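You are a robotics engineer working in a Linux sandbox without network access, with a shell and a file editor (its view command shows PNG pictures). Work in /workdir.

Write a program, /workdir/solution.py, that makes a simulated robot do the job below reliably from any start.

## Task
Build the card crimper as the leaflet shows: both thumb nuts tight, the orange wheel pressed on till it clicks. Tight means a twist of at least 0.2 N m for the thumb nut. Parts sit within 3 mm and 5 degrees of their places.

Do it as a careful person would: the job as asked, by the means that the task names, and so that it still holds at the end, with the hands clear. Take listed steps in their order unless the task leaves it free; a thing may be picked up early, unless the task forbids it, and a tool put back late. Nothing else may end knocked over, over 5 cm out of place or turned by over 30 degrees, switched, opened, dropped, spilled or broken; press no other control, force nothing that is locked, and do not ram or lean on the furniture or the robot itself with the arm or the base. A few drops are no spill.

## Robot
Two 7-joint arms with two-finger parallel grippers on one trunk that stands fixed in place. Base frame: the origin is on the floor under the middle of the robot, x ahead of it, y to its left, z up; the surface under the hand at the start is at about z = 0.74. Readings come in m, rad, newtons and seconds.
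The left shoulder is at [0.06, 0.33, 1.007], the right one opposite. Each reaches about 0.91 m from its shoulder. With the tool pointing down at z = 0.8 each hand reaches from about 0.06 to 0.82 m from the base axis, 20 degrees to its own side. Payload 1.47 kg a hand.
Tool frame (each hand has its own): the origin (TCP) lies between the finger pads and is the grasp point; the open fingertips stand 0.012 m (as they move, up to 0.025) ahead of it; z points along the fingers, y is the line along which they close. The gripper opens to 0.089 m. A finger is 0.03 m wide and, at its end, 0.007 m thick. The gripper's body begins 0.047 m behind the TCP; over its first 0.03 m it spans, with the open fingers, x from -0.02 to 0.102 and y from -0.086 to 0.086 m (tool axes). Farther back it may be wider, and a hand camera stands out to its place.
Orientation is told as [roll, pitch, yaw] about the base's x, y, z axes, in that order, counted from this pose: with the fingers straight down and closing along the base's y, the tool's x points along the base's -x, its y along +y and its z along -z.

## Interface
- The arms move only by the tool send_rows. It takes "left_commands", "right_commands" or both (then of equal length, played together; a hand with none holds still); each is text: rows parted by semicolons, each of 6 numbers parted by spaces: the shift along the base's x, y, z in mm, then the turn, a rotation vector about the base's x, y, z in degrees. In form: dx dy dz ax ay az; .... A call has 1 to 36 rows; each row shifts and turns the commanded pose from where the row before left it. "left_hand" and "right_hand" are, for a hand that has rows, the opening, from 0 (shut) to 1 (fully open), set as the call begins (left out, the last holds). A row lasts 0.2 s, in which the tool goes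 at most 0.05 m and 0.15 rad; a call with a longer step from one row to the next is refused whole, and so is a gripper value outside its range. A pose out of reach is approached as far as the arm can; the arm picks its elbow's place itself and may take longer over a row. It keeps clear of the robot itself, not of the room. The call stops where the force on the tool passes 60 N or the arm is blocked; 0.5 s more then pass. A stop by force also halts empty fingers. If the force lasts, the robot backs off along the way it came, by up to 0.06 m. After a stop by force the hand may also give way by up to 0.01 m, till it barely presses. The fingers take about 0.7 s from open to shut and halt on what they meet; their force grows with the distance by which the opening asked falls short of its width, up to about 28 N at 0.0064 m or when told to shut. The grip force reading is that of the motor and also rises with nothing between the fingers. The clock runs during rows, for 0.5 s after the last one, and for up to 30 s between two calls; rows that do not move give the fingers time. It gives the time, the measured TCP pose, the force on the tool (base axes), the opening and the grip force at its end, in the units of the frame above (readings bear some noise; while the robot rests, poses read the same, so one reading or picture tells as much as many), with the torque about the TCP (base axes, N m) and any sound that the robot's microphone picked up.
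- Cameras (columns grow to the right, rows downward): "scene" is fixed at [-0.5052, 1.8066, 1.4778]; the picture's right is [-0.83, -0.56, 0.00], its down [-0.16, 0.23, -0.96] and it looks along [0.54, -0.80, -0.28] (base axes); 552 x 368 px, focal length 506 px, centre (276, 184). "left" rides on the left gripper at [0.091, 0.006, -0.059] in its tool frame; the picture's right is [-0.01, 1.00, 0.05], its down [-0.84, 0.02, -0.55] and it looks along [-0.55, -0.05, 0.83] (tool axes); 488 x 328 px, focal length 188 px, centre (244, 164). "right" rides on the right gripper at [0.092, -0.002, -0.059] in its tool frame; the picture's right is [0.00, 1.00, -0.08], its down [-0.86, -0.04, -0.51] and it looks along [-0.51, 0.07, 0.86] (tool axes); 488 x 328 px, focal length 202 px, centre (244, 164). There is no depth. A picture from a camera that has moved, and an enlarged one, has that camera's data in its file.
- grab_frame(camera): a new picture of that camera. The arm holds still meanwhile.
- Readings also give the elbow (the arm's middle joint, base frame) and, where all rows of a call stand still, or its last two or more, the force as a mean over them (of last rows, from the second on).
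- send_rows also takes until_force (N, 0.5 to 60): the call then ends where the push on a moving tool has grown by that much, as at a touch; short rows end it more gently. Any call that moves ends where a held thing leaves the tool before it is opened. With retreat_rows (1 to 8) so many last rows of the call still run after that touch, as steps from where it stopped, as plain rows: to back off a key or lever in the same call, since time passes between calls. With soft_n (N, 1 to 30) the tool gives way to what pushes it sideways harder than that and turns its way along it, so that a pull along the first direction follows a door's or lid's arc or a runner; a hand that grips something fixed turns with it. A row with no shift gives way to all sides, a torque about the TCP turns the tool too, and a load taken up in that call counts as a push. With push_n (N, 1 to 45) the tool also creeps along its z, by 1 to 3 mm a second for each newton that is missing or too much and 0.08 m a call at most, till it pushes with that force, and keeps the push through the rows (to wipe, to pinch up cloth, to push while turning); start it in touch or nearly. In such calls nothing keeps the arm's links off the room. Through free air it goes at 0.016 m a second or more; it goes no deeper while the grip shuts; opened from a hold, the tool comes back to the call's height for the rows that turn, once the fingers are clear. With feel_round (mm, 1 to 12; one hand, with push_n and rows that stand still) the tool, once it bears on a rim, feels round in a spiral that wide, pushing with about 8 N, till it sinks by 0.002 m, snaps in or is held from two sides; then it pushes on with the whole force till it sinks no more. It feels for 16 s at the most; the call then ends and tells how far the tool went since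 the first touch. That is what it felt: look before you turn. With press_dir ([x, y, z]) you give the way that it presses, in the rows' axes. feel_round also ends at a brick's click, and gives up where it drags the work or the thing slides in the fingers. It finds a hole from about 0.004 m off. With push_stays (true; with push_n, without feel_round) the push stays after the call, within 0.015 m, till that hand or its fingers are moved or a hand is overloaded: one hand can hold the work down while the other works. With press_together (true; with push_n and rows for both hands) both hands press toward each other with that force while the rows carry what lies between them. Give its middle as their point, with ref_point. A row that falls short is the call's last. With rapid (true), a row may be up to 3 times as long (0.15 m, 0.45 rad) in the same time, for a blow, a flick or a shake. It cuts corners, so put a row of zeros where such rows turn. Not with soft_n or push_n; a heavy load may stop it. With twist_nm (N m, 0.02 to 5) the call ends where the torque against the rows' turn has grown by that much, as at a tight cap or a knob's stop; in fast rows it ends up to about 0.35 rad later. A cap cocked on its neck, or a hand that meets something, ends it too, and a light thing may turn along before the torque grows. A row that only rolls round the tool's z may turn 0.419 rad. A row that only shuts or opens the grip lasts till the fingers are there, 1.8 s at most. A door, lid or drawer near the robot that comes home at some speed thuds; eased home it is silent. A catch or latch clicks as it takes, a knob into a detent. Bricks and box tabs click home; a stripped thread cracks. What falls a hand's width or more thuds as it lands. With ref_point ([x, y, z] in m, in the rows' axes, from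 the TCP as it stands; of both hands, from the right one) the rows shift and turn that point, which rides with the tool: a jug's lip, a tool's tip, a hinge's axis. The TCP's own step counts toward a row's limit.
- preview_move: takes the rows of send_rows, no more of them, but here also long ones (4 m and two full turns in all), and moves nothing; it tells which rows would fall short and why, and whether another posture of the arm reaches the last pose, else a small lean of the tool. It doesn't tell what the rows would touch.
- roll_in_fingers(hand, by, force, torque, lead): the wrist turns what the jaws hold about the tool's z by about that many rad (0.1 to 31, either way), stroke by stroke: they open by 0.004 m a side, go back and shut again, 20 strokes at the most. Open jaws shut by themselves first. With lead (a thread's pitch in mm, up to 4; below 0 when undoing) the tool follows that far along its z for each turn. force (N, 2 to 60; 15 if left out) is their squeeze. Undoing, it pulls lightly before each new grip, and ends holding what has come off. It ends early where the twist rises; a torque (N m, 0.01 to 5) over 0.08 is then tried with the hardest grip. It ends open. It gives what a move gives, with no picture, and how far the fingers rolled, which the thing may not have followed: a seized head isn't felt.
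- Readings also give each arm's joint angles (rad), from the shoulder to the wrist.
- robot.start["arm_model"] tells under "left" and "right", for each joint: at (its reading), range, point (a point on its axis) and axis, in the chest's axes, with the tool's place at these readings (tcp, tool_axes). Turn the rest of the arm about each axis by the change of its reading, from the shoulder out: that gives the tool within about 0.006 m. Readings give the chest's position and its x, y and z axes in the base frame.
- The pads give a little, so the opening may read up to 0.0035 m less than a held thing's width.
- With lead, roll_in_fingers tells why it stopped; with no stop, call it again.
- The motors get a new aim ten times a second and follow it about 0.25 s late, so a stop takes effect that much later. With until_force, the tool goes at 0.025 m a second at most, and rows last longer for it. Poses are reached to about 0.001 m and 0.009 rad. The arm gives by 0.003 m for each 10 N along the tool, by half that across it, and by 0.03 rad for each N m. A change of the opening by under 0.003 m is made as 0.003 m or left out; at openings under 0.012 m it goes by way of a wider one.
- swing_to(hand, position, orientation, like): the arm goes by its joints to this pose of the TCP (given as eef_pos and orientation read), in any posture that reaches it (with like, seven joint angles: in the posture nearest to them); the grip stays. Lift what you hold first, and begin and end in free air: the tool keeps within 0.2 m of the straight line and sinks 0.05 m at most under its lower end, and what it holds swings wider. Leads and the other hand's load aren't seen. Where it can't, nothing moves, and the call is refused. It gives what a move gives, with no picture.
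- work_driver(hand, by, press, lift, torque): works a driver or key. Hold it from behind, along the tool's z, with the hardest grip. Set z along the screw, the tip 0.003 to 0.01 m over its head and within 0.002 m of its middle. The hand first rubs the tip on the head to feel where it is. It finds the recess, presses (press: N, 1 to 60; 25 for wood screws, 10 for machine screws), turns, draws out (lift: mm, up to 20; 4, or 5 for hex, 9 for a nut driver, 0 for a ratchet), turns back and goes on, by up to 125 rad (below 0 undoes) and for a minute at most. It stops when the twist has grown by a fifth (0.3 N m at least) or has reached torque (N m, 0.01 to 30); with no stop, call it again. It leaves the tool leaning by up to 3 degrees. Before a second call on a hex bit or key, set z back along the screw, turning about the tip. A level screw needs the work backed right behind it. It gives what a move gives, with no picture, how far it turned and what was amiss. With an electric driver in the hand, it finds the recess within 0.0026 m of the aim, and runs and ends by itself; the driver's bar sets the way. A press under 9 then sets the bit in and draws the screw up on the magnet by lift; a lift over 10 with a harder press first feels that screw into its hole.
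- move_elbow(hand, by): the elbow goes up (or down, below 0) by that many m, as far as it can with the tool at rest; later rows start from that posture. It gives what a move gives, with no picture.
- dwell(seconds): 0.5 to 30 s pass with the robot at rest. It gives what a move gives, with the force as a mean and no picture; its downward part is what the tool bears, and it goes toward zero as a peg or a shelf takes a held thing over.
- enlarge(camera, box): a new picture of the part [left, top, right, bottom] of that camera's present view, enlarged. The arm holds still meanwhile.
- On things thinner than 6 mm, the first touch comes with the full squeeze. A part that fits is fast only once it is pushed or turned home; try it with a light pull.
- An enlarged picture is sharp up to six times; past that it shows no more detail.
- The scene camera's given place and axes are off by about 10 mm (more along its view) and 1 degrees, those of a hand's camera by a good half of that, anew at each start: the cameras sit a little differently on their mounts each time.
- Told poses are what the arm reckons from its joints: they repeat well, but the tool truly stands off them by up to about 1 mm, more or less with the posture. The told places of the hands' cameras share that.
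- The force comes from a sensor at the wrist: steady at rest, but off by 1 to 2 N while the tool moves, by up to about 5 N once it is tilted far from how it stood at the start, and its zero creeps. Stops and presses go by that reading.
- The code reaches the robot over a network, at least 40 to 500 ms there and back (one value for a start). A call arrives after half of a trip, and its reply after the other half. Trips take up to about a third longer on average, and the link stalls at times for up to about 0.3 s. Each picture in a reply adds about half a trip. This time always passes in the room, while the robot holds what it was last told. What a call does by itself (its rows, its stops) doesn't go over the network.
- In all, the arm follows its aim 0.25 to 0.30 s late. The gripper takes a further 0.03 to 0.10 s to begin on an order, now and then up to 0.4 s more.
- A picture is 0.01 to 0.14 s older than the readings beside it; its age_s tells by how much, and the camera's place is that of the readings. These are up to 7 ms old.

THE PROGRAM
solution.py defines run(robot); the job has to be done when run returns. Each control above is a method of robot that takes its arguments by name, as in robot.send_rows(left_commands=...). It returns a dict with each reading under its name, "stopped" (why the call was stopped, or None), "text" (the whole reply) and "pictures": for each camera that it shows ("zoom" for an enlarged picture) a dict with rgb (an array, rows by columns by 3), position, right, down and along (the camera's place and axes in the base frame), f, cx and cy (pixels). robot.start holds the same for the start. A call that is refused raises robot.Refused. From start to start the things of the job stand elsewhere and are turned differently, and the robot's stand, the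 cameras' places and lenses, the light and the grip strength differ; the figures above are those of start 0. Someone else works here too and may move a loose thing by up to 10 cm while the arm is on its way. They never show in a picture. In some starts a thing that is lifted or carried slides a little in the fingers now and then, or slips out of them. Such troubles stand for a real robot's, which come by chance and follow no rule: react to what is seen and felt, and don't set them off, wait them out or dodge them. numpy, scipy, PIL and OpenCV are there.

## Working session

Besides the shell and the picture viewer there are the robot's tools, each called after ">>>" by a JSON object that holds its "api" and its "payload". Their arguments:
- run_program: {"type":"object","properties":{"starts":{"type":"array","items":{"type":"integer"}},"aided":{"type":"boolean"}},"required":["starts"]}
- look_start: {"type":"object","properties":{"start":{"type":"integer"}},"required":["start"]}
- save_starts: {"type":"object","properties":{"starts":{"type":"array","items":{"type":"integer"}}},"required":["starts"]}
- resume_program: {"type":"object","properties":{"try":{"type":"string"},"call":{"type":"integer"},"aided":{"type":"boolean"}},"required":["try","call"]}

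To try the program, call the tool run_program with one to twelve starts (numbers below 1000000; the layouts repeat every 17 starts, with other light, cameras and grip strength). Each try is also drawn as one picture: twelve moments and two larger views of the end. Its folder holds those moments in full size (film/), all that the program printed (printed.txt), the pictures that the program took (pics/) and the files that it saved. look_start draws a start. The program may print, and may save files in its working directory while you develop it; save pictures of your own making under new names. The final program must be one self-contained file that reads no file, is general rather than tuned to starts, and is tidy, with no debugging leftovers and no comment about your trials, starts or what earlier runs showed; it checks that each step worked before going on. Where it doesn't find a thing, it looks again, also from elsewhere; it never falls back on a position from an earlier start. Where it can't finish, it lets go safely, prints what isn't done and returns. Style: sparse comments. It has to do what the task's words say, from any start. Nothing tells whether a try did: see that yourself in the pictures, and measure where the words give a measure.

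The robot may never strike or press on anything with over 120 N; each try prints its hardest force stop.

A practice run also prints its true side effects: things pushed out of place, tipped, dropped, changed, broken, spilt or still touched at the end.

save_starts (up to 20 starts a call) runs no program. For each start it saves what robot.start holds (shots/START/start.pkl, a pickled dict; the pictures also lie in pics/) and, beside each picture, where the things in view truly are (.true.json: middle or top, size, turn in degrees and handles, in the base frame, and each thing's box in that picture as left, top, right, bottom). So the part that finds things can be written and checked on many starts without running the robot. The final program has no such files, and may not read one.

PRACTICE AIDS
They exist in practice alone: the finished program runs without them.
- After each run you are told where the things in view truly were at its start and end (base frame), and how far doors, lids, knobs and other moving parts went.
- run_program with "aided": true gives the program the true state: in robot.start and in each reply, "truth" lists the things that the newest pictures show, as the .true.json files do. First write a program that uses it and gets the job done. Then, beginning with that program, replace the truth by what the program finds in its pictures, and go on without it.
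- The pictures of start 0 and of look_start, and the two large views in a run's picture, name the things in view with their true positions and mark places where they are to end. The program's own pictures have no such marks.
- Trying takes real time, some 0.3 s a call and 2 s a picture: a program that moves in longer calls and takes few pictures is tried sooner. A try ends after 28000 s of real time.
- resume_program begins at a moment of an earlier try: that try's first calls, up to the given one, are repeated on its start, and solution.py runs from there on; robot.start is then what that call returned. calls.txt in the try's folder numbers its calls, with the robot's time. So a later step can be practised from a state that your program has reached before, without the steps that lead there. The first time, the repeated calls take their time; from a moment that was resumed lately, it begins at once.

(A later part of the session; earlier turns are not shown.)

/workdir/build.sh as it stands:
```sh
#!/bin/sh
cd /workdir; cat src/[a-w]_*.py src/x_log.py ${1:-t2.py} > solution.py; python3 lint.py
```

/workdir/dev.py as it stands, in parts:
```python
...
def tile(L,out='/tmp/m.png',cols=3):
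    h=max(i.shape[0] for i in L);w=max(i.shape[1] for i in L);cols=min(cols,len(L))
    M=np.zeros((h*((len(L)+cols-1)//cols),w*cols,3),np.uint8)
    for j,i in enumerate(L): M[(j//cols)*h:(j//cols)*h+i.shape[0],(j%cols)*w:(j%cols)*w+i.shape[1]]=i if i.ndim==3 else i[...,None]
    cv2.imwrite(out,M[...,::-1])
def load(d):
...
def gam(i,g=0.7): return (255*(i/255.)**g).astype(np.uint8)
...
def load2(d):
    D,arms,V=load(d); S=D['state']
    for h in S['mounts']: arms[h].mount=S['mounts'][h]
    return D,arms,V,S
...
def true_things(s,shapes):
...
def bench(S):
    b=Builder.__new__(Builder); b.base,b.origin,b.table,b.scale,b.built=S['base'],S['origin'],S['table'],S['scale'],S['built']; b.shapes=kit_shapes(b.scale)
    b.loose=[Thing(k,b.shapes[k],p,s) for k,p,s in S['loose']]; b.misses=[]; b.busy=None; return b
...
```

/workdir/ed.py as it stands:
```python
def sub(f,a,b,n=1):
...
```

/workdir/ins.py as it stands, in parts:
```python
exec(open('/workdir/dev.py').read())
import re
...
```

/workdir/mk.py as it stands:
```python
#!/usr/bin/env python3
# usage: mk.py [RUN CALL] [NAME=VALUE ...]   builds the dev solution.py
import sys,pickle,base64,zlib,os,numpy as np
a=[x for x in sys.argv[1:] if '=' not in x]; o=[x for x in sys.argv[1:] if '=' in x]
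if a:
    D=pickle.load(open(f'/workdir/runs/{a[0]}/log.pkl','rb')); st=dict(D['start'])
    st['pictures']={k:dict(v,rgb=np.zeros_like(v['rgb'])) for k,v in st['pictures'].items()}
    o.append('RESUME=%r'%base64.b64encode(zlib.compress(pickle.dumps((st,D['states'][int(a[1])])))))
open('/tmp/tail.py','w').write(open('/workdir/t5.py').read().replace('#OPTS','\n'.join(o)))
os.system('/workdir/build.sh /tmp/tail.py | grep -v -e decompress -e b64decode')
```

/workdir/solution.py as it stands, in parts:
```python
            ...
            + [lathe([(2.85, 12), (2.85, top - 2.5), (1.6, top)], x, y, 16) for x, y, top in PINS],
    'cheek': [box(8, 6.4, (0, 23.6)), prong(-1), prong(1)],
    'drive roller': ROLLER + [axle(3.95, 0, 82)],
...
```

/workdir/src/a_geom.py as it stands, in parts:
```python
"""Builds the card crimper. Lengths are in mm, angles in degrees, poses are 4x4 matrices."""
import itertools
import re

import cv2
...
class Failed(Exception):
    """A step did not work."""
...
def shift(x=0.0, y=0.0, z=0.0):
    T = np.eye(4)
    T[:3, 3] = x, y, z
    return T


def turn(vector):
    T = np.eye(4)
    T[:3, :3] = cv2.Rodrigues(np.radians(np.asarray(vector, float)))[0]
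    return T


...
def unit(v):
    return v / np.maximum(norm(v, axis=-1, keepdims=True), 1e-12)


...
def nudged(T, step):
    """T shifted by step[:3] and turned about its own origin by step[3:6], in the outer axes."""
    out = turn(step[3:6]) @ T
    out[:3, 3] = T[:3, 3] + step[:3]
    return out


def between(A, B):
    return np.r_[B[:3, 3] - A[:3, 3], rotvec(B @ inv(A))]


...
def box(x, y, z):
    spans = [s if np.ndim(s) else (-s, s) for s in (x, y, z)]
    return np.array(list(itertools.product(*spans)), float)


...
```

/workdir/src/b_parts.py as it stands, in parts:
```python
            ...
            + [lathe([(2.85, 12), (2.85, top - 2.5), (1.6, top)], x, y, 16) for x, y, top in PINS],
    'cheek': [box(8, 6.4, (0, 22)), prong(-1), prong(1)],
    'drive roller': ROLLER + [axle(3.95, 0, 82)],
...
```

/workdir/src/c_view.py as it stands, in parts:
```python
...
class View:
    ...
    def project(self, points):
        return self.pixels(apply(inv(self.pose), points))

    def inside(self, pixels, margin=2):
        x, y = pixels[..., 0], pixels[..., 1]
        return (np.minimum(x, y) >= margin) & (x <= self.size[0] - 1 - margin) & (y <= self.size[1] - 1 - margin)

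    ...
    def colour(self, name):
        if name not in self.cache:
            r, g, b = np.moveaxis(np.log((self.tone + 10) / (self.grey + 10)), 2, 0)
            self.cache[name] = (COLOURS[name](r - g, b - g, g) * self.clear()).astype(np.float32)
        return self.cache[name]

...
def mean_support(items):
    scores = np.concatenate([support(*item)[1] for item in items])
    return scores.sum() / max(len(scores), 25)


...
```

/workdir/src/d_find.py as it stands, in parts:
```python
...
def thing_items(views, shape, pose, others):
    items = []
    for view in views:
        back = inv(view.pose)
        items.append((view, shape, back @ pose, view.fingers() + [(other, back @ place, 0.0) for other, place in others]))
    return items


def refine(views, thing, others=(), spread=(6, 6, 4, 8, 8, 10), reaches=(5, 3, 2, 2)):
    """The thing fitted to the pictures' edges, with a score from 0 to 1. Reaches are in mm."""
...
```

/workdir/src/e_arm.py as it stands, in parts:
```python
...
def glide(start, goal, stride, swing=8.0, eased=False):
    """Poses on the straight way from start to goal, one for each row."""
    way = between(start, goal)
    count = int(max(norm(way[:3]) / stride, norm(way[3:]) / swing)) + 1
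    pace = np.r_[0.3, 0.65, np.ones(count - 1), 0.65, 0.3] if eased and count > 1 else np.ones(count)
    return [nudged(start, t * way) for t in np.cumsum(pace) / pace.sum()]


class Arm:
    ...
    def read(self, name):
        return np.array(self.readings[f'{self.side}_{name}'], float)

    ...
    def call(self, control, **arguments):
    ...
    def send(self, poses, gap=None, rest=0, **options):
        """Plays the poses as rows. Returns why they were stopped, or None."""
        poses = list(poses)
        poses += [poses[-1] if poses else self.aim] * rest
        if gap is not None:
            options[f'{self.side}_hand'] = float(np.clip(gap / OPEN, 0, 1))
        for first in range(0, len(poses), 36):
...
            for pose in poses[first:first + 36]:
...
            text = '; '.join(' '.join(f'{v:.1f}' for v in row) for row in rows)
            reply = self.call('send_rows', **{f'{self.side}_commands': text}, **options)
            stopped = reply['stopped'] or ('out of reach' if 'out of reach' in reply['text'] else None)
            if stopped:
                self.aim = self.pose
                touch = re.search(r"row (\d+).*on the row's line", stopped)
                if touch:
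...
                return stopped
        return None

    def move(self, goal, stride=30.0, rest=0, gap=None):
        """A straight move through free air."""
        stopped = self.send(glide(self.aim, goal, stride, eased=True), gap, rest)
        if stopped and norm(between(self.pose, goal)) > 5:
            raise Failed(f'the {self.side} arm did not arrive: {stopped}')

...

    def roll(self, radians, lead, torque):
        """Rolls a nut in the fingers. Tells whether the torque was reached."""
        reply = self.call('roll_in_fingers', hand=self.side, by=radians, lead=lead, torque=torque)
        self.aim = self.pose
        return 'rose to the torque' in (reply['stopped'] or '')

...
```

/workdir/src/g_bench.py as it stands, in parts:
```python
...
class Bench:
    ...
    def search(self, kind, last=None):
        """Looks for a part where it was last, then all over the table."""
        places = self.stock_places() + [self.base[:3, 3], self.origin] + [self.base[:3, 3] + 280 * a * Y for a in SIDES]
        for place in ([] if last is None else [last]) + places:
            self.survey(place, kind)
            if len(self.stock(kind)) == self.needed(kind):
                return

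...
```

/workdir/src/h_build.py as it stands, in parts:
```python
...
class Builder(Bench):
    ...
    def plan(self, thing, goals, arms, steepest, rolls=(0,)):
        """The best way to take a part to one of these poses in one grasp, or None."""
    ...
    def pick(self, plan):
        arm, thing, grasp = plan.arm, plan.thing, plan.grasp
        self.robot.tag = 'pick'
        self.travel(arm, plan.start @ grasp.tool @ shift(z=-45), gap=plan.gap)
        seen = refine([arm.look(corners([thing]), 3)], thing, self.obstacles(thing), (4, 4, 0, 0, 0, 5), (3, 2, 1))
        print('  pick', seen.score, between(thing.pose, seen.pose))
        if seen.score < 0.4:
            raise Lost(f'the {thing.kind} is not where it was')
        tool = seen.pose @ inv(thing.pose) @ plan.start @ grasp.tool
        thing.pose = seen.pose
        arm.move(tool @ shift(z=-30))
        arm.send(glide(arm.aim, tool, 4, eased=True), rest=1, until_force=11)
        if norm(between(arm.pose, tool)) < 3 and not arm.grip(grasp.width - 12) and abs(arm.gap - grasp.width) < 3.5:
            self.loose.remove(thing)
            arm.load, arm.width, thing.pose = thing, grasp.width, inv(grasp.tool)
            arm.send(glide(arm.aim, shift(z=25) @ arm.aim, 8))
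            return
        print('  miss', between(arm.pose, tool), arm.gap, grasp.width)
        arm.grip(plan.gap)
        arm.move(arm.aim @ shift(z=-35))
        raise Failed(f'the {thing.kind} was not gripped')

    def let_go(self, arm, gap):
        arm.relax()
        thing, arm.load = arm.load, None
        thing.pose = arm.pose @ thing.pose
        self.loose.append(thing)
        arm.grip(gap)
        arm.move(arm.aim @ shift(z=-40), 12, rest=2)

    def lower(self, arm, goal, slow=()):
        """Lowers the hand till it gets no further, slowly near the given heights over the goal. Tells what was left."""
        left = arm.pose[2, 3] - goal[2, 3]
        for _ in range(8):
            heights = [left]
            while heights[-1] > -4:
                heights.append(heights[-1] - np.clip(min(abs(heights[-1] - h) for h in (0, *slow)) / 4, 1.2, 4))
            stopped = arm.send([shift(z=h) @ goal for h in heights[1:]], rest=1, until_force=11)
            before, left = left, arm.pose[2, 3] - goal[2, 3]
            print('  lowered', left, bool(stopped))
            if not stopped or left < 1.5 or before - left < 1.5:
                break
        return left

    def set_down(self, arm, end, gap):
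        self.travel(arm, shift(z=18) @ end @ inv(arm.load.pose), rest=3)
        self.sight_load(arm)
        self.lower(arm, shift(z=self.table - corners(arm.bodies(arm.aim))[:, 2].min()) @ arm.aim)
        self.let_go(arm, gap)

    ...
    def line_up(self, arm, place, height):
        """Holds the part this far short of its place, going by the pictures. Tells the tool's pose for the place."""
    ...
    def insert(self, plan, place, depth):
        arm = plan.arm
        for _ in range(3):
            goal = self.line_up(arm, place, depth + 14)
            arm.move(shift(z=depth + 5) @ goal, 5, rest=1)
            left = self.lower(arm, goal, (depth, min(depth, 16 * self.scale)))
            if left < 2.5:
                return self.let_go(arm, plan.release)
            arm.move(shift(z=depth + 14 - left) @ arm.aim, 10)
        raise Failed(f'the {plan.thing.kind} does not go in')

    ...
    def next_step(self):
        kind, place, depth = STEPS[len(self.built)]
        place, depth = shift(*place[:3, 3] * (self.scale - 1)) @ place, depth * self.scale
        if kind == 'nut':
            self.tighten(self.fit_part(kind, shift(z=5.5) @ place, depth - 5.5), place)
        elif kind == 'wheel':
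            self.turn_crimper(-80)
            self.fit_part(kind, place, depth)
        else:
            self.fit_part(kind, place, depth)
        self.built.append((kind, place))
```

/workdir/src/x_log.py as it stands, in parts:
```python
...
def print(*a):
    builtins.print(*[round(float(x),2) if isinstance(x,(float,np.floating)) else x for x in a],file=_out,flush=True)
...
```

View /tmp/m.png

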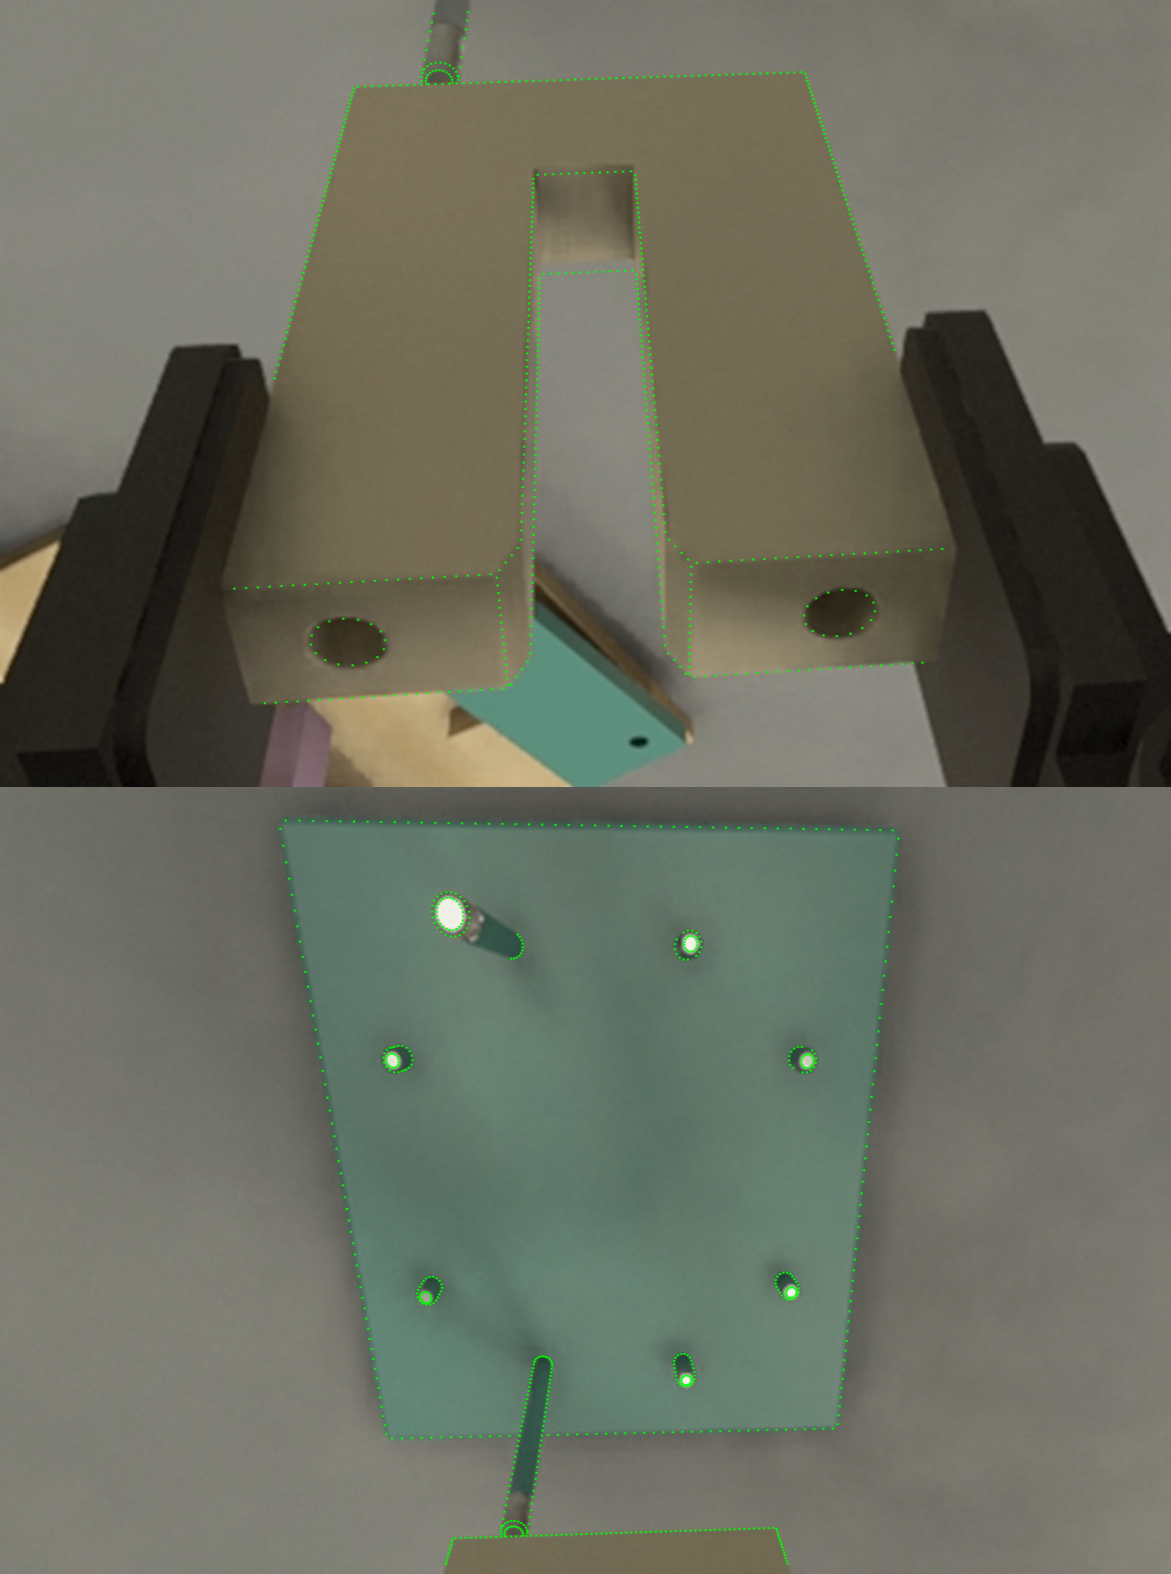

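```bash
cd /workdir && python3 - <<'E'
def sub(f,a,b,n=1):
    s=open(f).read(); assert s.count(a)>=1,(f,a); open(f,'w').write(s.replace(a,b,n))
open('ed.py','w').write('''def sub(f,a,b,n=1):
    import glob; f=glob.glob(f'/workdir/src/{f}_*.py')[0] if len(f)==1 else f
    s=open(f).read(); assert s.count(a)>=1,(f,a); open(f,'w').write(s.replace(a,b,n))
def cut(f,a,b,new):
    import glob; f=glob.glob(f'/workdir/src/{f}_*.py')[0] if len(f)==1 else f
    s=open(f).read(); i=s.index(a); j=s.index(b,i+1) if b else len(s); open(f,'w').write(s[:i]+new+s[j:])
''')
E
python3 - <<'E'
import sys; sys.path.insert(0,'/workdir')
from ed import *
cut('e','''        for first in range(0, len(poses), 36):''','    def move(','''        for first in range(0, len(poses), 36):
            rows, aims = [], [self.aim]
            for pose in poses[first:first + 36]:
                rows.append(np.round(between(aims[-1], pose), 1) + 0.0)
                aims.append(nudged(aims[-1], rows[-1]))
            self.aim = aims[-1]
            text = '; '.join(' '.join(f'{v:.1f}' for v in row) for row in rows)
            reply = self.call('send_rows', **{f'{self.side}_commands': text}, **options)
            stopped = reply['stopped'] or ('out of reach' if 'out of reach' in reply['text'] else None)
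            if stopped:
                self.aim = self.pose
                touch = re.search(r"row (\\d+).*on the row's line", stopped)
                if touch:
                    end, way = aims[int(touch[1])], unit(rows[int(touch[1]) - 1][:3])
                    self.aim = shift(*way * (between(end, self.pose)[:3] @ way)) @ end if way.any() else self.pose
                return stopped
        return None

''')
sub('a','import itertools\n','import itertools\nimport re\n')
sub('b','box(8, 6.4, (0, 23.6))','box(8, 6.4, (0, 22))')
E
cd /workdir; python3 - <<'E'
import pickle,re
for s in range(204,216):
    D=pickle.load(open(f'runs/024_start{s}/log.pkl','rb'))
    for e in D['log']:
        st=e['reply'].get('stopped')
        if st and 'as much as' in st:
            rows=[v for k,v in e['args'].items() if 'commands' in k][0].split(';')
            m=re.search(r'row (\d+)',st)
            if not m or not any(float(x) for x in rows[int(m[1])-1].split()): print(s,e['n'],len(rows),st[:30],st[-70:])
E
cat > exp1.py <<'E'
def insert(self, plan, place, depth):
    arm=plan.arm; rng=np.random.default_rng(1)
    for trial in range(12):
        goal = self.line_up(arm, place, depth + 14); t0=self.robot.last['t']
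        off=[(0,0),(1,0),(0,1),(-1,0),(0,-1),(1.3,1.3)][trial//2]
        goal=shift(*off)@goal
        print('TRIAL',trial,off)
        arm.move(shift(z=depth + 5) @ goal, 5, rest=1)
        for k in range(4):
            st=arm.send(glide(arm.aim, shift(z=depth-24+goal[2,3]-arm.aim[2,3])@arm.aim, 1.5), rest=1, until_force=9)
            left=arm.pose[2,3]-goal[2,3]; print('  at',left-depth,bool(st))
            if not st: break
            if trial%2:
                r=arm.call('send_rows',**{arm.side+'_commands':'0 0 0 0 0 0'},push_n=4,feel_round=3); arm.aim=arm.pose
                print('  felt',between(goal,arm.pose)-[0,0,depth,0,0,0])
                if arm.pose[2,3]-goal[2,3]<depth-20: break
            else:
                centre,top=shift(z=-2.5)@arm.aim,arm.pose[2,3]
                for r in (0.6,1.0,1.4,1.8,2.3,2.8):
                    arm.send([shift(*r*turn(a*Z)[:3,0])@centre for a in range(0,360,40)])
                    print('  r',r,'sunk',top-arm.pose[2,3],arm.read('contact_force'))
                    if top-arm.pose[2,3]>1.4: break
                arm.send([centre])
        print('  time',self.robot.last['t']-t0)
        arm.send(glide(arm.aim, shift(z=depth+14+goal[2,3]-arm.aim[2,3])@arm.aim, 6))
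    self.line_up(arm, place, depth + 14)
    raise RuntimeError('end')
Builder.insert=insert
E
sed -i "s|^open('/tmp/tail.py'|o=[open(x[4:]).read() if x.startswith('EXP=') else x for x in o]\nopen('/tmp/tail.py'|" mk.py; ./mk.py 024_start214 100 EXP=exp1.py
```

```text
204 318 13 stopped in row 13 (left hand): ommanded pose now lies on the row's line, as far along as the tool got
204 381 15 stopped in row 15 (left hand): ommanded pose now lies on the row's line, as far along as the tool got
204 382 6 stopped in row 6 (left hand):  ommanded pose now lies on the row's line, as far along as the tool got
204 561 15 stopped in row 15 (left hand): ommanded pose now lies on the row's line, as far along as the tool got
205 193 7 stopped in row 7 (right hand): ommanded pose now lies on the row's line, as far along as the tool got
205 329 19 stopped in row 19 (left hand): ommanded pose now lies on the row's line, as far along as the tool got
205 392 16 stopped in row 16 (right hand) ommanded pose now lies on the row's line, as far along as the tool got
206 202 36 stopped in row 36 (right hand) ommanded pose now lies on the row's line, as far along as the tool got
206 280 19 stopped in row 19 (left hand): ommanded pose now lies on the row's line, as far along as the tool got
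206 305 19 stopped in row 19 (left hand): ommanded pose now lies on the row's line, as far along as the tool got
206 376 10 stopped in row 10 (right hand) ommanded pose now lies on the row's line, as far along as the tool got
207 253 35 stopped in row 35 (right hand) ommanded pose now lies on the row's line, as far along as the tool got
207 286 22 stopped in row 22 (right hand) ommanded pose now lies on the row's line, as far along as the tool got
207 390 19 stopped in row 19 (left hand): ommanded pose now lies on the row's line, as far along as the tool got
207 415 19 stopped in row 19 (left hand): ommanded pose now lies on the row's line, as far along as the tool got
208 254 19 stopped in row 19 (left hand): ommanded pose now lies on the row's line, as far along as the tool got
208 409 19 stopped in row 19 (left hand): ommanded pose now lies on the row's line, as far along as the tool got
208 509 13 stopped in row 13 (right hand) ommanded pose now lies on the row's line, as far along as the tool got
210 122 11 stopped in row 11 (left hand): ommanded pose now lies on the row's line, as far along as the tool got
210 291 14 stopped in row 14 (left hand): ommanded pose now lies on the row's line, as far along as the tool got
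210 330 19 stopped in row 19 (left hand): ommanded pose now lies on the row's line, as far along as the tool got
210 409 9 stopped in row 9 (right hand): ommanded pose now lies on the row's line, as far along as the tool got
211 139 3 stopped in row 3 (left hand):  ommanded pose now lies on the row's line, as far along as the tool got
211 384 10 stopped in row 10 (left hand): ommanded pose now lies on the row's line, as far along as the tool got
212 254 35 stopped in row 35 (right hand) ommanded pose now lies on the row's line, as far along as the tool got
212 473 16 stopped in row 16 (right hand) ommanded pose now lies on the row's line, as far along as the tool got
212 512 16 stopped in row 16 (right hand) ommanded pose now lies on the row's line, as far along as the tool got
213 181 5 stopped in row 5 (right hand): ommanded pose now lies on the row's line, as far along as the tool got
213 318 18 stopped in row 18 (left hand): ommanded pose now lies on the row's line, as far along as the tool got
213 411 15 stopped in row 15 (right hand) ommanded pose now lies on the row's line, as far along as the tool got
213 457 15 stopped in row 15 (right hand) ommanded pose now lies on the row's line, as far along as the tool got
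214 725 12 stopped in row 12 (right hand) ommanded pose now lies on the row's line, as far along as the tool got
214 773 10 stopped in row 10 (right hand) ommanded pose now lies on the row's line, as far along as the tool got
215 137 6 stopped in row 6 (left hand):  ommanded pose now lies on the row's line, as far along as the tool got
215 206 8 stopped in row 8 (right hand): ommanded pose now lies on the row's line, as far along as the tool got
215 513 17 stopped in row 17 (right hand) ommanded pose now lies on the row's line, as far along as the tool got
```

>>> {"api": "resume_program", "payload": {"try": "024_start214", "call": 100}}

```text
start 214: the program ran to its end; ended at 1207 s after 409 calls; force stops 0; side effects: crimp cheek0 is still touched; picture: runs/025_start214/film.png
truly, at the start (base frame, m): crimper base middle [0.628, 0.0, 0.801], turned -121.0 degrees; slotted cheek middle [0.771, 0.319, 0.794], turned 7.0 degrees; bearing block middle [0.627, -0.345, 0.765], turned 111.0 degrees; feed table middle [0.755, 0.123, 0.769], turned -24.0 degrees; slotted cheek middle [0.762, 0.227, 0.794], turned 45.0 degrees; bearing block middle [0.556, -0.149, 0.757], turned -60.0 degrees; feed table middle [0.704, 0.287, 0.773], turned 83.0 degrees; long drive roller middle [0.731, -0.309, 0.773], turned -2.0 degrees; red roller middle [0.671, -0.299, 0.773], turned -2.0 degrees; top bar middle [0.608, 0.259, 0.769], turned 95.0 degrees; thumb nut middle [0.759, -0.179, 0.754], turned 114.0 degrees; thumb nut middle [0.503, -0.297, 0.754], turned -170.0 degrees; hand wheel middle [0.506, -0.359, 0.758], turned -95.0 degrees; peg board middle [0.703, 0.251, 0.756], turned -89.0 degrees
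truly, at the end (base frame, m): crimper base middle [0.432, 0.002, 0.801], turned -118.0 degrees; slotted cheek middle [0.408, -0.043, 0.882], turned -119.0 degrees; bearing block middle [0.627, -0.345, 0.765], turned 111.0 degrees; feed table middle [0.755, 0.123, 0.769], turned -24.0 degrees; slotted cheek middle [0.456, 0.047, 0.796], turned -118.0 degrees; bearing block middle [0.556, -0.149, 0.757], turned -60.0 degrees; feed table middle [0.704, 0.287, 0.773], turned 83.0 degrees; long drive roller middle [0.731, -0.309, 0.773], turned -2.0 degrees; red roller middle [0.671, -0.299, 0.773], turned -2.0 degrees; top bar middle [0.608, 0.26, 0.769], turned 95.0 degrees; thumb nut middle [0.759, -0.179, 0.754], turned 114.0 degrees; thumb nut middle [0.503, -0.297, 0.754], turned -170.0 degrees; hand wheel middle [0.506, -0.359, 0.758], turned -95.0 degrees; roller board middle [0.653, -0.298, 0.761], turned -92.0 degrees; peg board middle [0.703, 0.251, 0.756], turned -89.0 degrees
FAILED at 1 RuntimeError('dev call limit')
```

```bash
cd /workdir; grep -v -e TOUCH runs/025_start214/log.txt | sed -E 's/  r (.*) sunk (-?[0-9.]*) .*/ r\1:\2/; s/  at (.*) (T|F).*/ @\1\2/; s/  base [0-9.]* / b/; s/  held [0-9.]* / h/; s/ +/ /g' | cut -c1-230 | tr '\n' ' ' | sed 's/TRIAL/\nTRIAL/g; s/STEP/\nSTEP/g' | cut -c1-640 | head -32
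```

```text
STEP cheek 0 call 0  spot cheek 0 0.78 [762 229 794] T0 h7.8;  plan cheek left ((0, 0, 68), 64, 0, 0, 12) cost 0.0 lean 0.0 0.0 gaps 20.0 20.0  pick 0.62 [ 0.05 -0.23 0. 0. -0. -0.14]  h[-1.15 -0.03 5.57 -0.17 0.39 -0.08]  b[0.2 0.26 0.02]  h[-0.01 -0. 0.02 0.02 0. 0.02]  b[ 0.14 -0.2 0.04] 
TRIAL 0 (0, 0)  @-14.26T  r0.6:0.0  r1.0:0.0  r1.4:0.0  r1.8:-0.1  r2.3:3.9  @-24.36F  time 23.4  h[-0.02 0. 0.01 0.02 -0.07 -0.01]  b[ 0. -0.14 0.06] 
TRIAL 1 (0, 0)  @-14.27T  [38] the left tool went since the first touch: [0.0001, 0.0016, -0.0625]  felt [ 0.61 2.02 -76.67 -0.7 -0.12 -0.45]  time 19.4  h[ 0.06 0. -0.08 -0.02 0.02 -0.04]  b[-0.09 0.33 -0.02] 
TRIAL 2 (1, 0)  @-2.2T  r0.6:2.1  @-14.3T  r0.6:-0.1  r1.0:-0.1  r1.4:-0.2  r1.8:-0.2  r2.3:-0.1  r2.8:3.6  @-23.6F  time 30.9  h[ 0.02 -0. -0.01 -0.01 -0.13 -0.04]  b[ 0.37 0. -0.03] 
TRIAL 3 (1, 0)  @-1.18T  [62] the left tool went since the first touch: [0.0001, 0.001, -0.0636]  felt [ 0.25 0.81 -64.98 0.12 0.89 -0.1 ]  time 15.0  h[-0.07 0. 0.06 0.03 -0.01 0.05]  b[-0.3 0.07 0.03] 
TRIAL 4 (0, 1)  @-24.04F  time 8.2  h[-0.05 0.01 -0.01 0.02 0.04 0.05]  b[-0.07 -0.06 0.06] 
TRIAL 5 (0, 1)  @-14.33T  felt [ 0.33 0.28 -93.63 0.14 -0.08 -0.18]  time 20.6  h[ 0.01 -0.01 -0.02 0.01 0.03 -0.05]  b[-0.06 0.19 0.01] 
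TRIAL 6 (-1, 0)  @-14.41T  r0.6:-0.1  r1.0:-0.1  r1.4:-0.1  r1.8:-0.1  r2.3:3.8  @-23.21F  time 23.5  h[ 0.01 0. -0.04 0.07 -0.14 0.03]  b[-0.05 0.29 0.24] 
TRIAL 7 (-1, 0)  @-1.67T  [95] the left tool went since the first touch: [0.0019, 0.0012, -0.0131] | stopped in row 1 (left hand): it sank and bears again, or is held from two sides  felt [ 1.39 0.66 -14.27 -0.55 -0.13 -0.05]  @-14.17T  [97] the left tool went since the first touch: [0.0007, 0.0004, -0.063]  felt [ 2.29 1.26 -77.37 -0.58 0.41 0.06]  time 22.8  h[-0.01 0.01 -0. 0.02 -0.03 0.01]  b[ 0.14 -0.22 -0.01] 
TRIAL 8 (0, -1)  @-1.47T  r0.6:-0.1  r1.0:-0.5  r1.4:-0.5  r1.8:3.0  @-14.37T  r0.6:0.0  r1.0:0.0  r1.4:0.0  r1.8:0.0  r2.3:3.6  @-23.87F  time 36.1  h[-0.06 -0. 0.06 0.04 -0.22 -0.01]  b[-0.24 0.3 0.06] 
TRIAL 9 (0, -1)  @-1.43T  [123] the left tool went since the first touch: [0.0011, 0.0028, -0.013] | stopped in row 1 (left hand): it sank and bears again, or is held from two sides  felt [ 1.21 2.4 -14.23 -0.01 0.1 -0.16]  @-14.23T  [125] the left tool went since the first touch: [-0.0007, 0.0009, -0.0559]  felt [ 0.81 3.3 -70.13 -0.9 0.13 -0.44]  time 25.5  h[-0.02 0.01 -0.05 0.02 0.05 -0.01]  b[ 0.1 -0.02 0.05] 
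TRIAL 10 (1.3, 1.3)  @-14.48T  r0.6:-0.1  r1.0:-0.1  r1.4:-0.1  r1.8:-0.1  r2.3:3.4  @-24.38F  time 23.5  h[ 0.06 -0.01 -0.01 -0.01 -0.1 -0.01]  b[-0.08 -0.01 -0.01] 
TRIAL 11 (1.3, 1.3)  @-14.47T  [145] the left tool went since the first touch: [-0.0009, 0.0012, -0.0547] | stopped in row 1 (left hand): the held thing left the tool LOST the cheek slipped out of the fingers [457.14 48.61 827.19]  b[0.2 0.87 0.36]  located 0.55 [-0.61 -0.11 -1.55] 0.29  cpu 8.59 
STEP cheek 0 call 148  spot cheek 0 0.81 [771 321 794] T0 h7.7;  plan cheek left ((0, 0, 68), 64, 8, 0, 12) cost 15.2 lean 8.0 8.0 gaps 20.0 20.0  pick 0.7 [-0.02 -0.08 0. 0. 0. 0.18]  h[-0.64 -0.1 1.13 -0.47 0.3 0.01]  b[-0.52 -0.16 0.11] 
TRIAL 0 (0, 0)  @-15.0T  r0.6:1.9  @-24.6F  time 14.0  h[ 0.12 -0.05 -0.05 0.02 -0.04 -0.2 ]  b[ 0.13 -0.01 -0.01] 
TRIAL 1 (0, 0)  @-14.23T  [179] the left tool went since the first touch: [-0.0006, 0.0005, -0.0541]  felt [ 0.16 0.78 -68.53 -0.33 -0.26 0.74]  time 19.7  h[-0.03 -0.01 0.01 0.02 -0.02 -0.03]  b[-0.2 -0.08 0.01] 
TRIAL 2 (1, 0)  @-1.54T  r0.6:0.0  r1.0:0.0  r1.4:0.0  r1.8:3.2  @-14.54T  r0.6:-0.1  r1.0:-0.1  r1.4:-0.4  r1.8:-0.4  r2.3:3.4  @-23.14F  time 36.3  h[-0.01 -0.01 -0.01 0.02 -0.17 -0.05]  b[-0.1 -0.1 -0.02] 
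TRIAL 3 (1, 0)  @-2.53T  [205] the left tool went since the first touch: [-0.0008, 0.0011, -0.0558]  felt [ -1.22 0.45 -70.23 -0.29 -0.58 1.38]  time 22.3  h[ 0.03 0. -0.03 0.03 -0.02 -0.01]  b[ 0.18 -0.17 -0.03] 
TRIAL 4 (0, 1)  @-14.49T  r0.6:0.1  r1.0:0.1  r1.4:0.1  r1.8:3.3  @-24.09F  time 21.1  h[-0.02 -0.01 0.01 0.01 0.03 -0.04]  b[-0.11 0.06 0.02] 
TRIAL 5 (0, 1)  @-14.5T  [224] the left tool went since the first touch: [0.0001, -0.0001, -0.055]  felt [ 0.41 -0.65 -69.5 0.56 -0.29 1.41]  time 20.1  h[-0.03 0.01 -0. 0.07 0.07 0.05]  b[ 0.11 0.11 -0.04] 
TRIAL 6 (-1, 0)  @-1.61T  r0.6:-0.1  r1.0:0.0  r1.4:-0.1  r1.8:3.6  @-14.61T  r0.6:0.0  r1.0:0.0  r1.4:-0.1  r1.8:-0.1  r2.3:2.9  @-24.01F  time 36.1  h[ 0.01 0.01 -0.04 0.11 -0.21 -0.01]  b[-0.08 -0.01 -0.06] 
TRIAL 7 (-1, 0)  [248] stopped in row 6 (left hand): the held thing left the tool LOST the cheek slipped out of the fingers [406.77 -43.94 902.1 ]  b[-0.21 -0.39 0.07]  located 0.0 [ 0.25 -0.14 -0.18] 0.6  b[ 0.01 -0. -0.05]  located 0.0 [-0.29 -0.66 -0.22] 0.66  b[ 0.11 0.01 -0.04]  located 0.0 [-0.05 0.27 -0.6 ] 1.25 TROUBLE Lost('the cheek is not at its place')  spot cheek 0 0.47 [624 159 795] T3 h6.8; 0.30 [ 574 -206 794] T3 h7.3;  spot cheek 1 0.84 [347 -73 762] T98 h0.5; 
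STEP cheek 1 call 271  spot cheek 0 0.90 [347 -74 761] T98 h-0.2;  plan cheek left ((0, 0, 42), 64, 74, 0, 5) cost 130.13 lean 24.33 62.0 gaps 20.0 20.0  pick 0.68 [-1.03 -0.59 0. 0. 0. 0.5 ]  h[-1.19 -0.14 1.86 -0.07 -0.3 0.07]  lowered -1.58 False 
STEP cheek 2 call 292  spot cheek 0 0.79 [ 454 -218 787] T0 h0.1;  plan cheek right ((0, 0, 68), 64, 0, 0, 12) cost 0.0 lean 0.0 0.0 gaps 20.0 20.0  pick 0.77 [-0.03 0.21 0. 0. 0. -0.12]  h[-0.58 0. 1.09 -0.05 0.18 -0.31]  b[-0.21 -0.12 -0.28] 
TRIAL 0 (0, 0)  @-23.74F  time 8.2  h[ 0.05 0.01 -0.01 -0. -0.04 0.04]  b[ 0.32 -0.01 -0.01] 
TRIAL 1 (0, 0)  @-13.83T  felt [ -0.43 -0.26 -93.33 0.14 -0.26 -0.19]  time 20.3  h[ 0.02 -0.01 -0.03 -0.01 -0.01 0.05]  b[-0.14 0.16 0.03] 
TRIAL 2 (1, 0)  @-1.4T  r0.6:2.1  @-13.9T  r0.6:2.1  @-23.5F  time 18.1  h[-0.04 -0.03 -0.02 -0.06 -0.02 0.03]  b[ 0.11 0.19 -0.01] 
TRIAL 3 (1, 0)  @-0.68T  [340] the right tool went since the first touch: [-0.0015, -0.0005, -0.0131] | stopped in row 1 (right hand): it sank and bears again, or is held from two sides  felt [ -1.48 -0.7 -13.78 -0.05 -0.1 0.11]  @-23.48F  time 12.1  h[-0.07 0.02 0.07 0.04 0.01 0.03]  b[ 0.02 -0.2 0.02] 
TRIAL 4 (0, 1)  @-0.45T  r0.6:0.0  r1.0:0.0  r1.4:-0.1  r1.8:-0.2  r2.3:-0.1  r2.8:3.6  @-13.35T  r0.6:0.0  r1.0:0.0  r1.4:0.0  r1.8:2.9  @-23.55F  time 38.9  h[ 0.07 -0.03 -0.08 -0.08 -0.22 -0.08]  b[-0.14 -0.01 -0.01] 
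TRIAL 5 (0, 1)  @-0.36T  [368] the right tool went since the first touch: [-0.0014, -0.0029, -0.0611]  felt [ -0.47 -1.92 -61.36 0.4 -0.27 0.25]  time 16.1  h[-0. 0.04 0.02 0.07 0.07 -0.1 ]  b[ 0.22 -0.15 -0.02] 
TRIAL 6 (-1, 0)  @-23.99F  time 8.2  h[ 0.02 -0.01 -0.03 -0.03 0.02 -0.03]  b[ 0.09 0.13 -0.05] 
```

```bash
cd /workdir && grep "  r " runs/025_start214/log.txt | head -12; cat > /tmp/t.py <<'E'
exec(open('/workdir/dev.py').read())
D=pickle.load(open('/workdir/runs/025_start214/log.pkl','rb'))
for e in D['log']:
    if e['tag']=='held' and e['name']=='enlarge' and e['n']<250: print(e['n'],np.array(e['read']['left_eef_pos'])*1000,np.degrees(e['read']['left_orientation']))
    if e['n'] in (38,62,95): print(e['reply']['text'][:200].replace('\n',' | '),e['reply']['left_contact_force'])
E
python3 /tmp/t.py
```

```text
  r 0.6 sunk 0.0 [-2.1  2.2  4. ]
  r 1.0 sunk 0.0 [-2.2  2.7  4.7]
  r 1.4 sunk 0.0 [-1.4  2.8  4.3]
  r 1.8 sunk -0.1 [-3.9  3.2  6.9]
  r 2.3 sunk 3.9 [-0.7  2.4  0.9]
  r 0.6 sunk 2.1 [-0.3  2.   0.4]
  r 0.6 sunk -0.1 [-1.8  2.7  4.4]
  r 1.0 sunk -0.1 [-4.7  3.   7.1]
  r 1.4 sunk -0.2 [-5.2  4.   6.9]
  r 1.8 sunk -0.2 [-5.2  5.   7.7]
  r 2.3 sunk -0.1 [-5.   5.5  8.5]
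  r 2.8 sunk 3.6 [-1.3  3.   1.6]
18 [457.9  45.5 944.1] [ 0.    0.   61.31]
21 [457.7  45.2 949.4] [-0.29 -0.4  60.79]
34 [457.2  44.5 949. ] [-0.17 -0.29 61.02]
t: 327.5 | left_eef_pos: [0.4579, 0.0464, 0.8585] | left_orientation: [-0.01, 0.004, 1.059] | left_contact_force: [0.5, 0.1, -0.1] | left_mean force: [0.43, 0.3, 1.15] | left_moment: [-0.04, 0.09, 0.01] | left_fi [0.5, 0.1, -0.1]
41 [457.5  44.8 949.1] [-0.23 -0.11 60.68]
58 [457.3  44.3 949. ] [-0.17  0.   60.91]
t: 382.6 | left_eef_pos: [0.4589, 0.0456, 0.8701] | left_orientation: [0.012, 0.002, 1.063] | left_contact_force: [0.7, -0.6, -0.2] | left_mean force: [0.3, 0.01, 0.22] | left_moment: [0.07, 0.07, 0.01] | left_fi [0.7, -0.6, -0.2]
65 [456.8  45.6 948.6] [-0.11 -0.23 61.02]
71 [456.8  45.1 948.8] [-0.11 -0.23 61.02]
78 [456.8  45.2 948.3] [-0.11 -0.29 61.42]
91 [456.3  45.5 949.3] [-0.11 -0.17 61.31]
t: 464.2 | left_eef_pos: [0.4573, 0.046, 0.9208] | left_orientation: [-0.007, 0.005, 1.071] | left_contact_force: [0.5, 0.2, 0.3] | left_mean force: [0.3, 0.32, 2.32] | left_moment: [-0.03, 0.04, 0.02] | left_fin [0.5, 0.2, 0.3]
100 [457.1  45.4 949.6] [ 0.11 -0.11 61.48]
119 [456.4  44.9 948.9] [ 0.11 -0.17 61.31]
128 [456.9  45.3 949.2] [-0.17  0.29 61.48]
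141 [456.9  45.4 949.4] [-0.29  0.29 61.48]
166 [410.1 -41.4 943.6] [ 0.    8.08 61.59]
175 [409.  -42.7 944.5] [-0.4   7.73 62.11]
182 [408.6 -43.4 944.6] [-0.57  7.68 61.76]
201 [407.6 -42.9 944.2] [-0.17  7.68 61.48]
208 [408.3 -42.9 945.3] [-0.23  7.79 61.88]
220 [408.9 -42.8 944.7] [-0.4   7.91 61.82]
227 [408.3 -43.  943.9] [ 0.    7.73 61.48]
246 [408.7 -43.7 944.3] [-0.11  7.91 61.42]
```

```bash
cd /workdir && python3 - <<'E'
from ed import *
cut('h','    def lower(','    def set_down','''    def lift(self, arm, height):
        """Lifts the part, unless the crimper hangs on it. Tells whether it came."""
        start = arm.aim
        stuck = arm.send(glide(start, shift(z=height) @ start, 5), until_force=14) or arm.read('contact_force')[2] < -11
        if stuck:
            arm.move(start, 5)
        return not stuck

    def lower(self, arm, goal, slow=()):
        """Lowers the hand till it touches, slowly near the given heights over the goal. Tells what was left."""
        heights = [arm.pose[2, 3] - goal[2, 3]]
        while heights[-1] > -4:
            heights.append(heights[-1] - np.clip(min(abs(heights[-1] - h) for h in (0, *slow)) / 4, 1.2, 4))
        stopped = arm.send([shift(z=h) @ goal for h in heights[1:]], until_force=11)
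        print('  lowered', arm.pose[2, 3] - goal[2, 3], bool(stopped))
        return arm.pose[2, 3] - goal[2, 3]

    def work_in(self, arm, goal, depth, slack):
        """Lowers the part, feeling round wherever it bears on a rim. Tells what was left."""
        stops = []
        while len(stops) < 3 or stops[-3] - stops[-1] > 1:
            if stops:
                arm.feel_round()
            stops.append(self.lower(arm, goal, (depth, abs(depth - 14 * self.scale), min(depth, 16 * self.scale))))
            if stops[-1] < slack:
                break
        return stops[-1]

''')
cut('h','''            left = self.lower(arm, goal, (depth, min''','''        raise Failed(f'the {plan.thing.kind} does not go''','''            slack = 4.5 if plan.thing.kind == 'nut' else 1.5
            left = self.work_in(arm, goal, depth, slack)
            if left < slack + 1 or not self.lift(arm, depth + 14 - left):
                return self.let_go(arm, plan.release)
''')
sub('h','''            arm.send(glide(arm.aim, shift(z=25) @ arm.aim, 8))
            return
''','''            if self.lift(arm, 20):
                return
            self.let_go(arm, plan.gap)
            raise Failed(f'the {thing.kind} is stuck')
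''')
sub('h',"shift(z=5.5) @ place, depth - 5.5)","shift(z=6) @ place, depth - 6)")
sub('e','''    def roll(self''','''    def feel_round(self):
        self.send([], rest=1, push_n=5, feel_round=4, press_dir=[0, 0, -1])
        self.aim = self.pose

    def roll(self''')
sub('e','''                    end, way = aims[int(touch[1])], unit(rows[int(touch[1]) - 1][:3])
                    self.aim = shift(*way * (between(end, self.pose)[:3] @ way)) @ end if way.any() else self.pose
''','''                    end, way = aims[int(touch[1])], unit(np.sum(rows[:int(touch[1])][-3:], axis=0)[:3])
                    self.aim = shift(*way * (between(end, self.pose)[:3] @ way)) @ end
''')
E
grep -v TOUCH runs/024_start209/log.txt | awk '/STEP drive roller 0/{p=1} /STEP drive roller 2/{exit} p' | cut -c1-200;  grep "spot drive" runs/024_start209/log.txt | head -3; for s in 212 213 215; do echo == $s; grep -v TOUCH runs/024_start$s/log.txt | grep -E "block|pick|miss" | grep -B4 -A3 TROUBLE | cut -c1-200; done
```

```text
STEP drive roller 0 call 181
   spot drive roller 0 0.35 [869  25 755] T0 h8.2;
   spot drive roller 1 0.35 [869  25 755] T0 h8.2;
   spot drive roller 2 0.37 [870  28 743] T0 h-4.0;
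TROUBLE Lost('the drive roller is not where it was')
   spot drive roller 0 0.42 [878 139 745] T0 h-1.4; 0.39 [866  -6 746] T0 h-1.1;
   spot drive roller 1 0.42 [878 139 745] T0 h-1.4; 0.39 [866  -6 746] T0 h-1.1;
   spot drive roller 2 0.39 [871 134 752] T25 h1.4; 0.38 [866  -5 746] T0 h-0.9;
   spot drive roller 0 0.48 [869  40 747] T0 h-0.2; 0.35 [876 137 762] T0 h15.3;
   spot drive roller 1 0.35 [876 137 762] T0 h15.3;
   spot drive roller 2 0.80 [842  41 779] T24 h9.5; 0.33 [881 166 755] T0 h8.6;
STEP drive roller 1 call 211
   spot drive roller 0
   spot drive roller 1
   spot drive roller 2 0.32 [866  23 777] T24 h7.0;
TROUBLE Lost('the drive roller is not where it was')
   spot drive roller 0 0.37 [866  -7 746] T0 h-0.4; 0.39 [876 132 748] T0 h1.7;
   spot drive roller 1 0.37 [866  -7 746] T0 h-0.4; 0.39 [876 132 748] T0 h1.7;
   spot drive roller 2 0.39 [920 -67 789] T24 h19.0; 0.37 [866  -7 746] T0 h-0.7;
   spot drive roller 0 0.48 [869  40 746] T0 h-0.4; 0.38 [884 166 755] T0 h8.4;
   spot drive roller 1 0.39 [884 166 755] T0 h8.2; 0.31 [852  51 766] T0 h19.6;
   spot drive roller 2 0.56 [843  45 779] T25 h8.4; 0.38 [884 166 755] T0 h8.3;
   spot drive roller 0 0.45 [873 104 750] T0 h3.0; 0.36 [848  39 765] T0 h18.3;
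   spot drive roller 0 0.40 [ 765 -295  753] T0 h6.4; 0.36 [841 -66 746] T0 h-0.3;
   spot drive roller 0 0.48 [869  39 746] T0 h-0.6; 0.32 [881 167 756] T0 h9.3;
== 212
STEP block 0 call 283
   spot block 0 0.83 [ 683 -226  747] T90 h-0.2;
  plan block right ((0, 0, 15), 22.5, 74, 0, 3) cost 83.8 lean 16.0 62.0 gaps 12.0 20.0
  pick 0.0 [-0.19 -0.02  0.    0.   -0.   -2.18]
TROUBLE Lost('the block is not where it was')
   spot block 0 0.77 [ 729 -158  746] T90 h-1.0;
STEP block 1 call 306
   spot block 0 0.75 [ 729 -158  746] T90 h-0.7;
== 213
   spot block 0 0.65 [ 787 -285  743] T0 h-0.2;
  plan block right ((0, 0, 15), 22.5, 8, 0, 6) cost 15.2 lean 8.0 8.0 gaps 20.0 20.0
  pick 0.79 [ 0.32 -0.3   0.    0.    0.    0.52]
  miss [-0.32  0.3  -0.2  -0.05  0.3  -0.25] 9.7 21.18
TROUBLE Failed('the block was not gripped')
STEP block 1 call 252
   spot block 0
   spot block 1
   spot block 2
TROUBLE Lost('the block is not where it was')
   spot block 0 0.68 [ 793 -376  743] T0 h-0.3;
STEP block 2 call 271
   spot block 0 0.69 [ 793 -377  742] T0 h-1.1;
== 215
STEP block 0 call 235
   spot block 0 0.78 [ 487 -232  767] T0 h9.6;
  plan block right ((0, 0, 15), 22.5, 0, 0, 6) cost 0.0 lean 0.0 0.0 gaps 6.0 20.0
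  pick 0.0 [-0.57 -0.18  0.    0.    0.   -0.74]
TROUBLE Lost('the block is not where it was')
   spot block 0 0.83 [ 499 -205  767] T0 h9.6; 0.81 [ 518 -257  767] T0 h9.5;
STEP block 1 call 258
   spot block 0 0.76 [ 499 -204  767] T0 h9.7;
```

```bash
cd /workdir && cat > /tmp/t.py <<'E'
exec(open('/workdir/dev.py').read())
D,arms,V,S=load2('024_start209')
b=bench(S); sv=[v for v in V if v.tag=='survey']
T=[t for t in true_things(5,b.shapes) if t.kind=='drive roller'][0]; T.pose=shift(*np.array([762,-292,762])-T.middle)@T.pose
vs=[v for v in sv[:12] if v.inside(v.project(T.middle),10)]
t=refine(vs,T); print(t.score,t.middle,mean_support(thing_items(vs,t.shape,t.pose,[])),[v.grey for v in vs],[v.n for v in vs])
v2=[v for v in sv[:12] if v.inside(v.project(np.array([869,40,747.])),10)][:1]
L=[]
for v in vs[:2]+v2:
    im=gam(v.rgb).copy(); p=v.project(np.array([869,40,747.])); cv2.circle(im,(int(p[0]),int(p[1])),3,(255,0,0),-1); L+=[im,(v.colour('steel')*255).astype(np.uint8)]
tile(L,cols=2)
E
export OMP_NUM_THREADS=1 OPENBLAS_NUM_THREADS=1; python3 /tmp/t.py
```

```text
0.6213222818502298 [ 762.02 -291.86  763.33] 0.7919561604416486 [array([104.35,  91.72,  87.37]), array([111.92,  98.46,  93.82]), array([105.96,  93.16,  88.74]), array([121.33, 106.82, 101.83]), array([118.81, 104.58,  99.68])] [90, 91, 94, 98, 99]
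```

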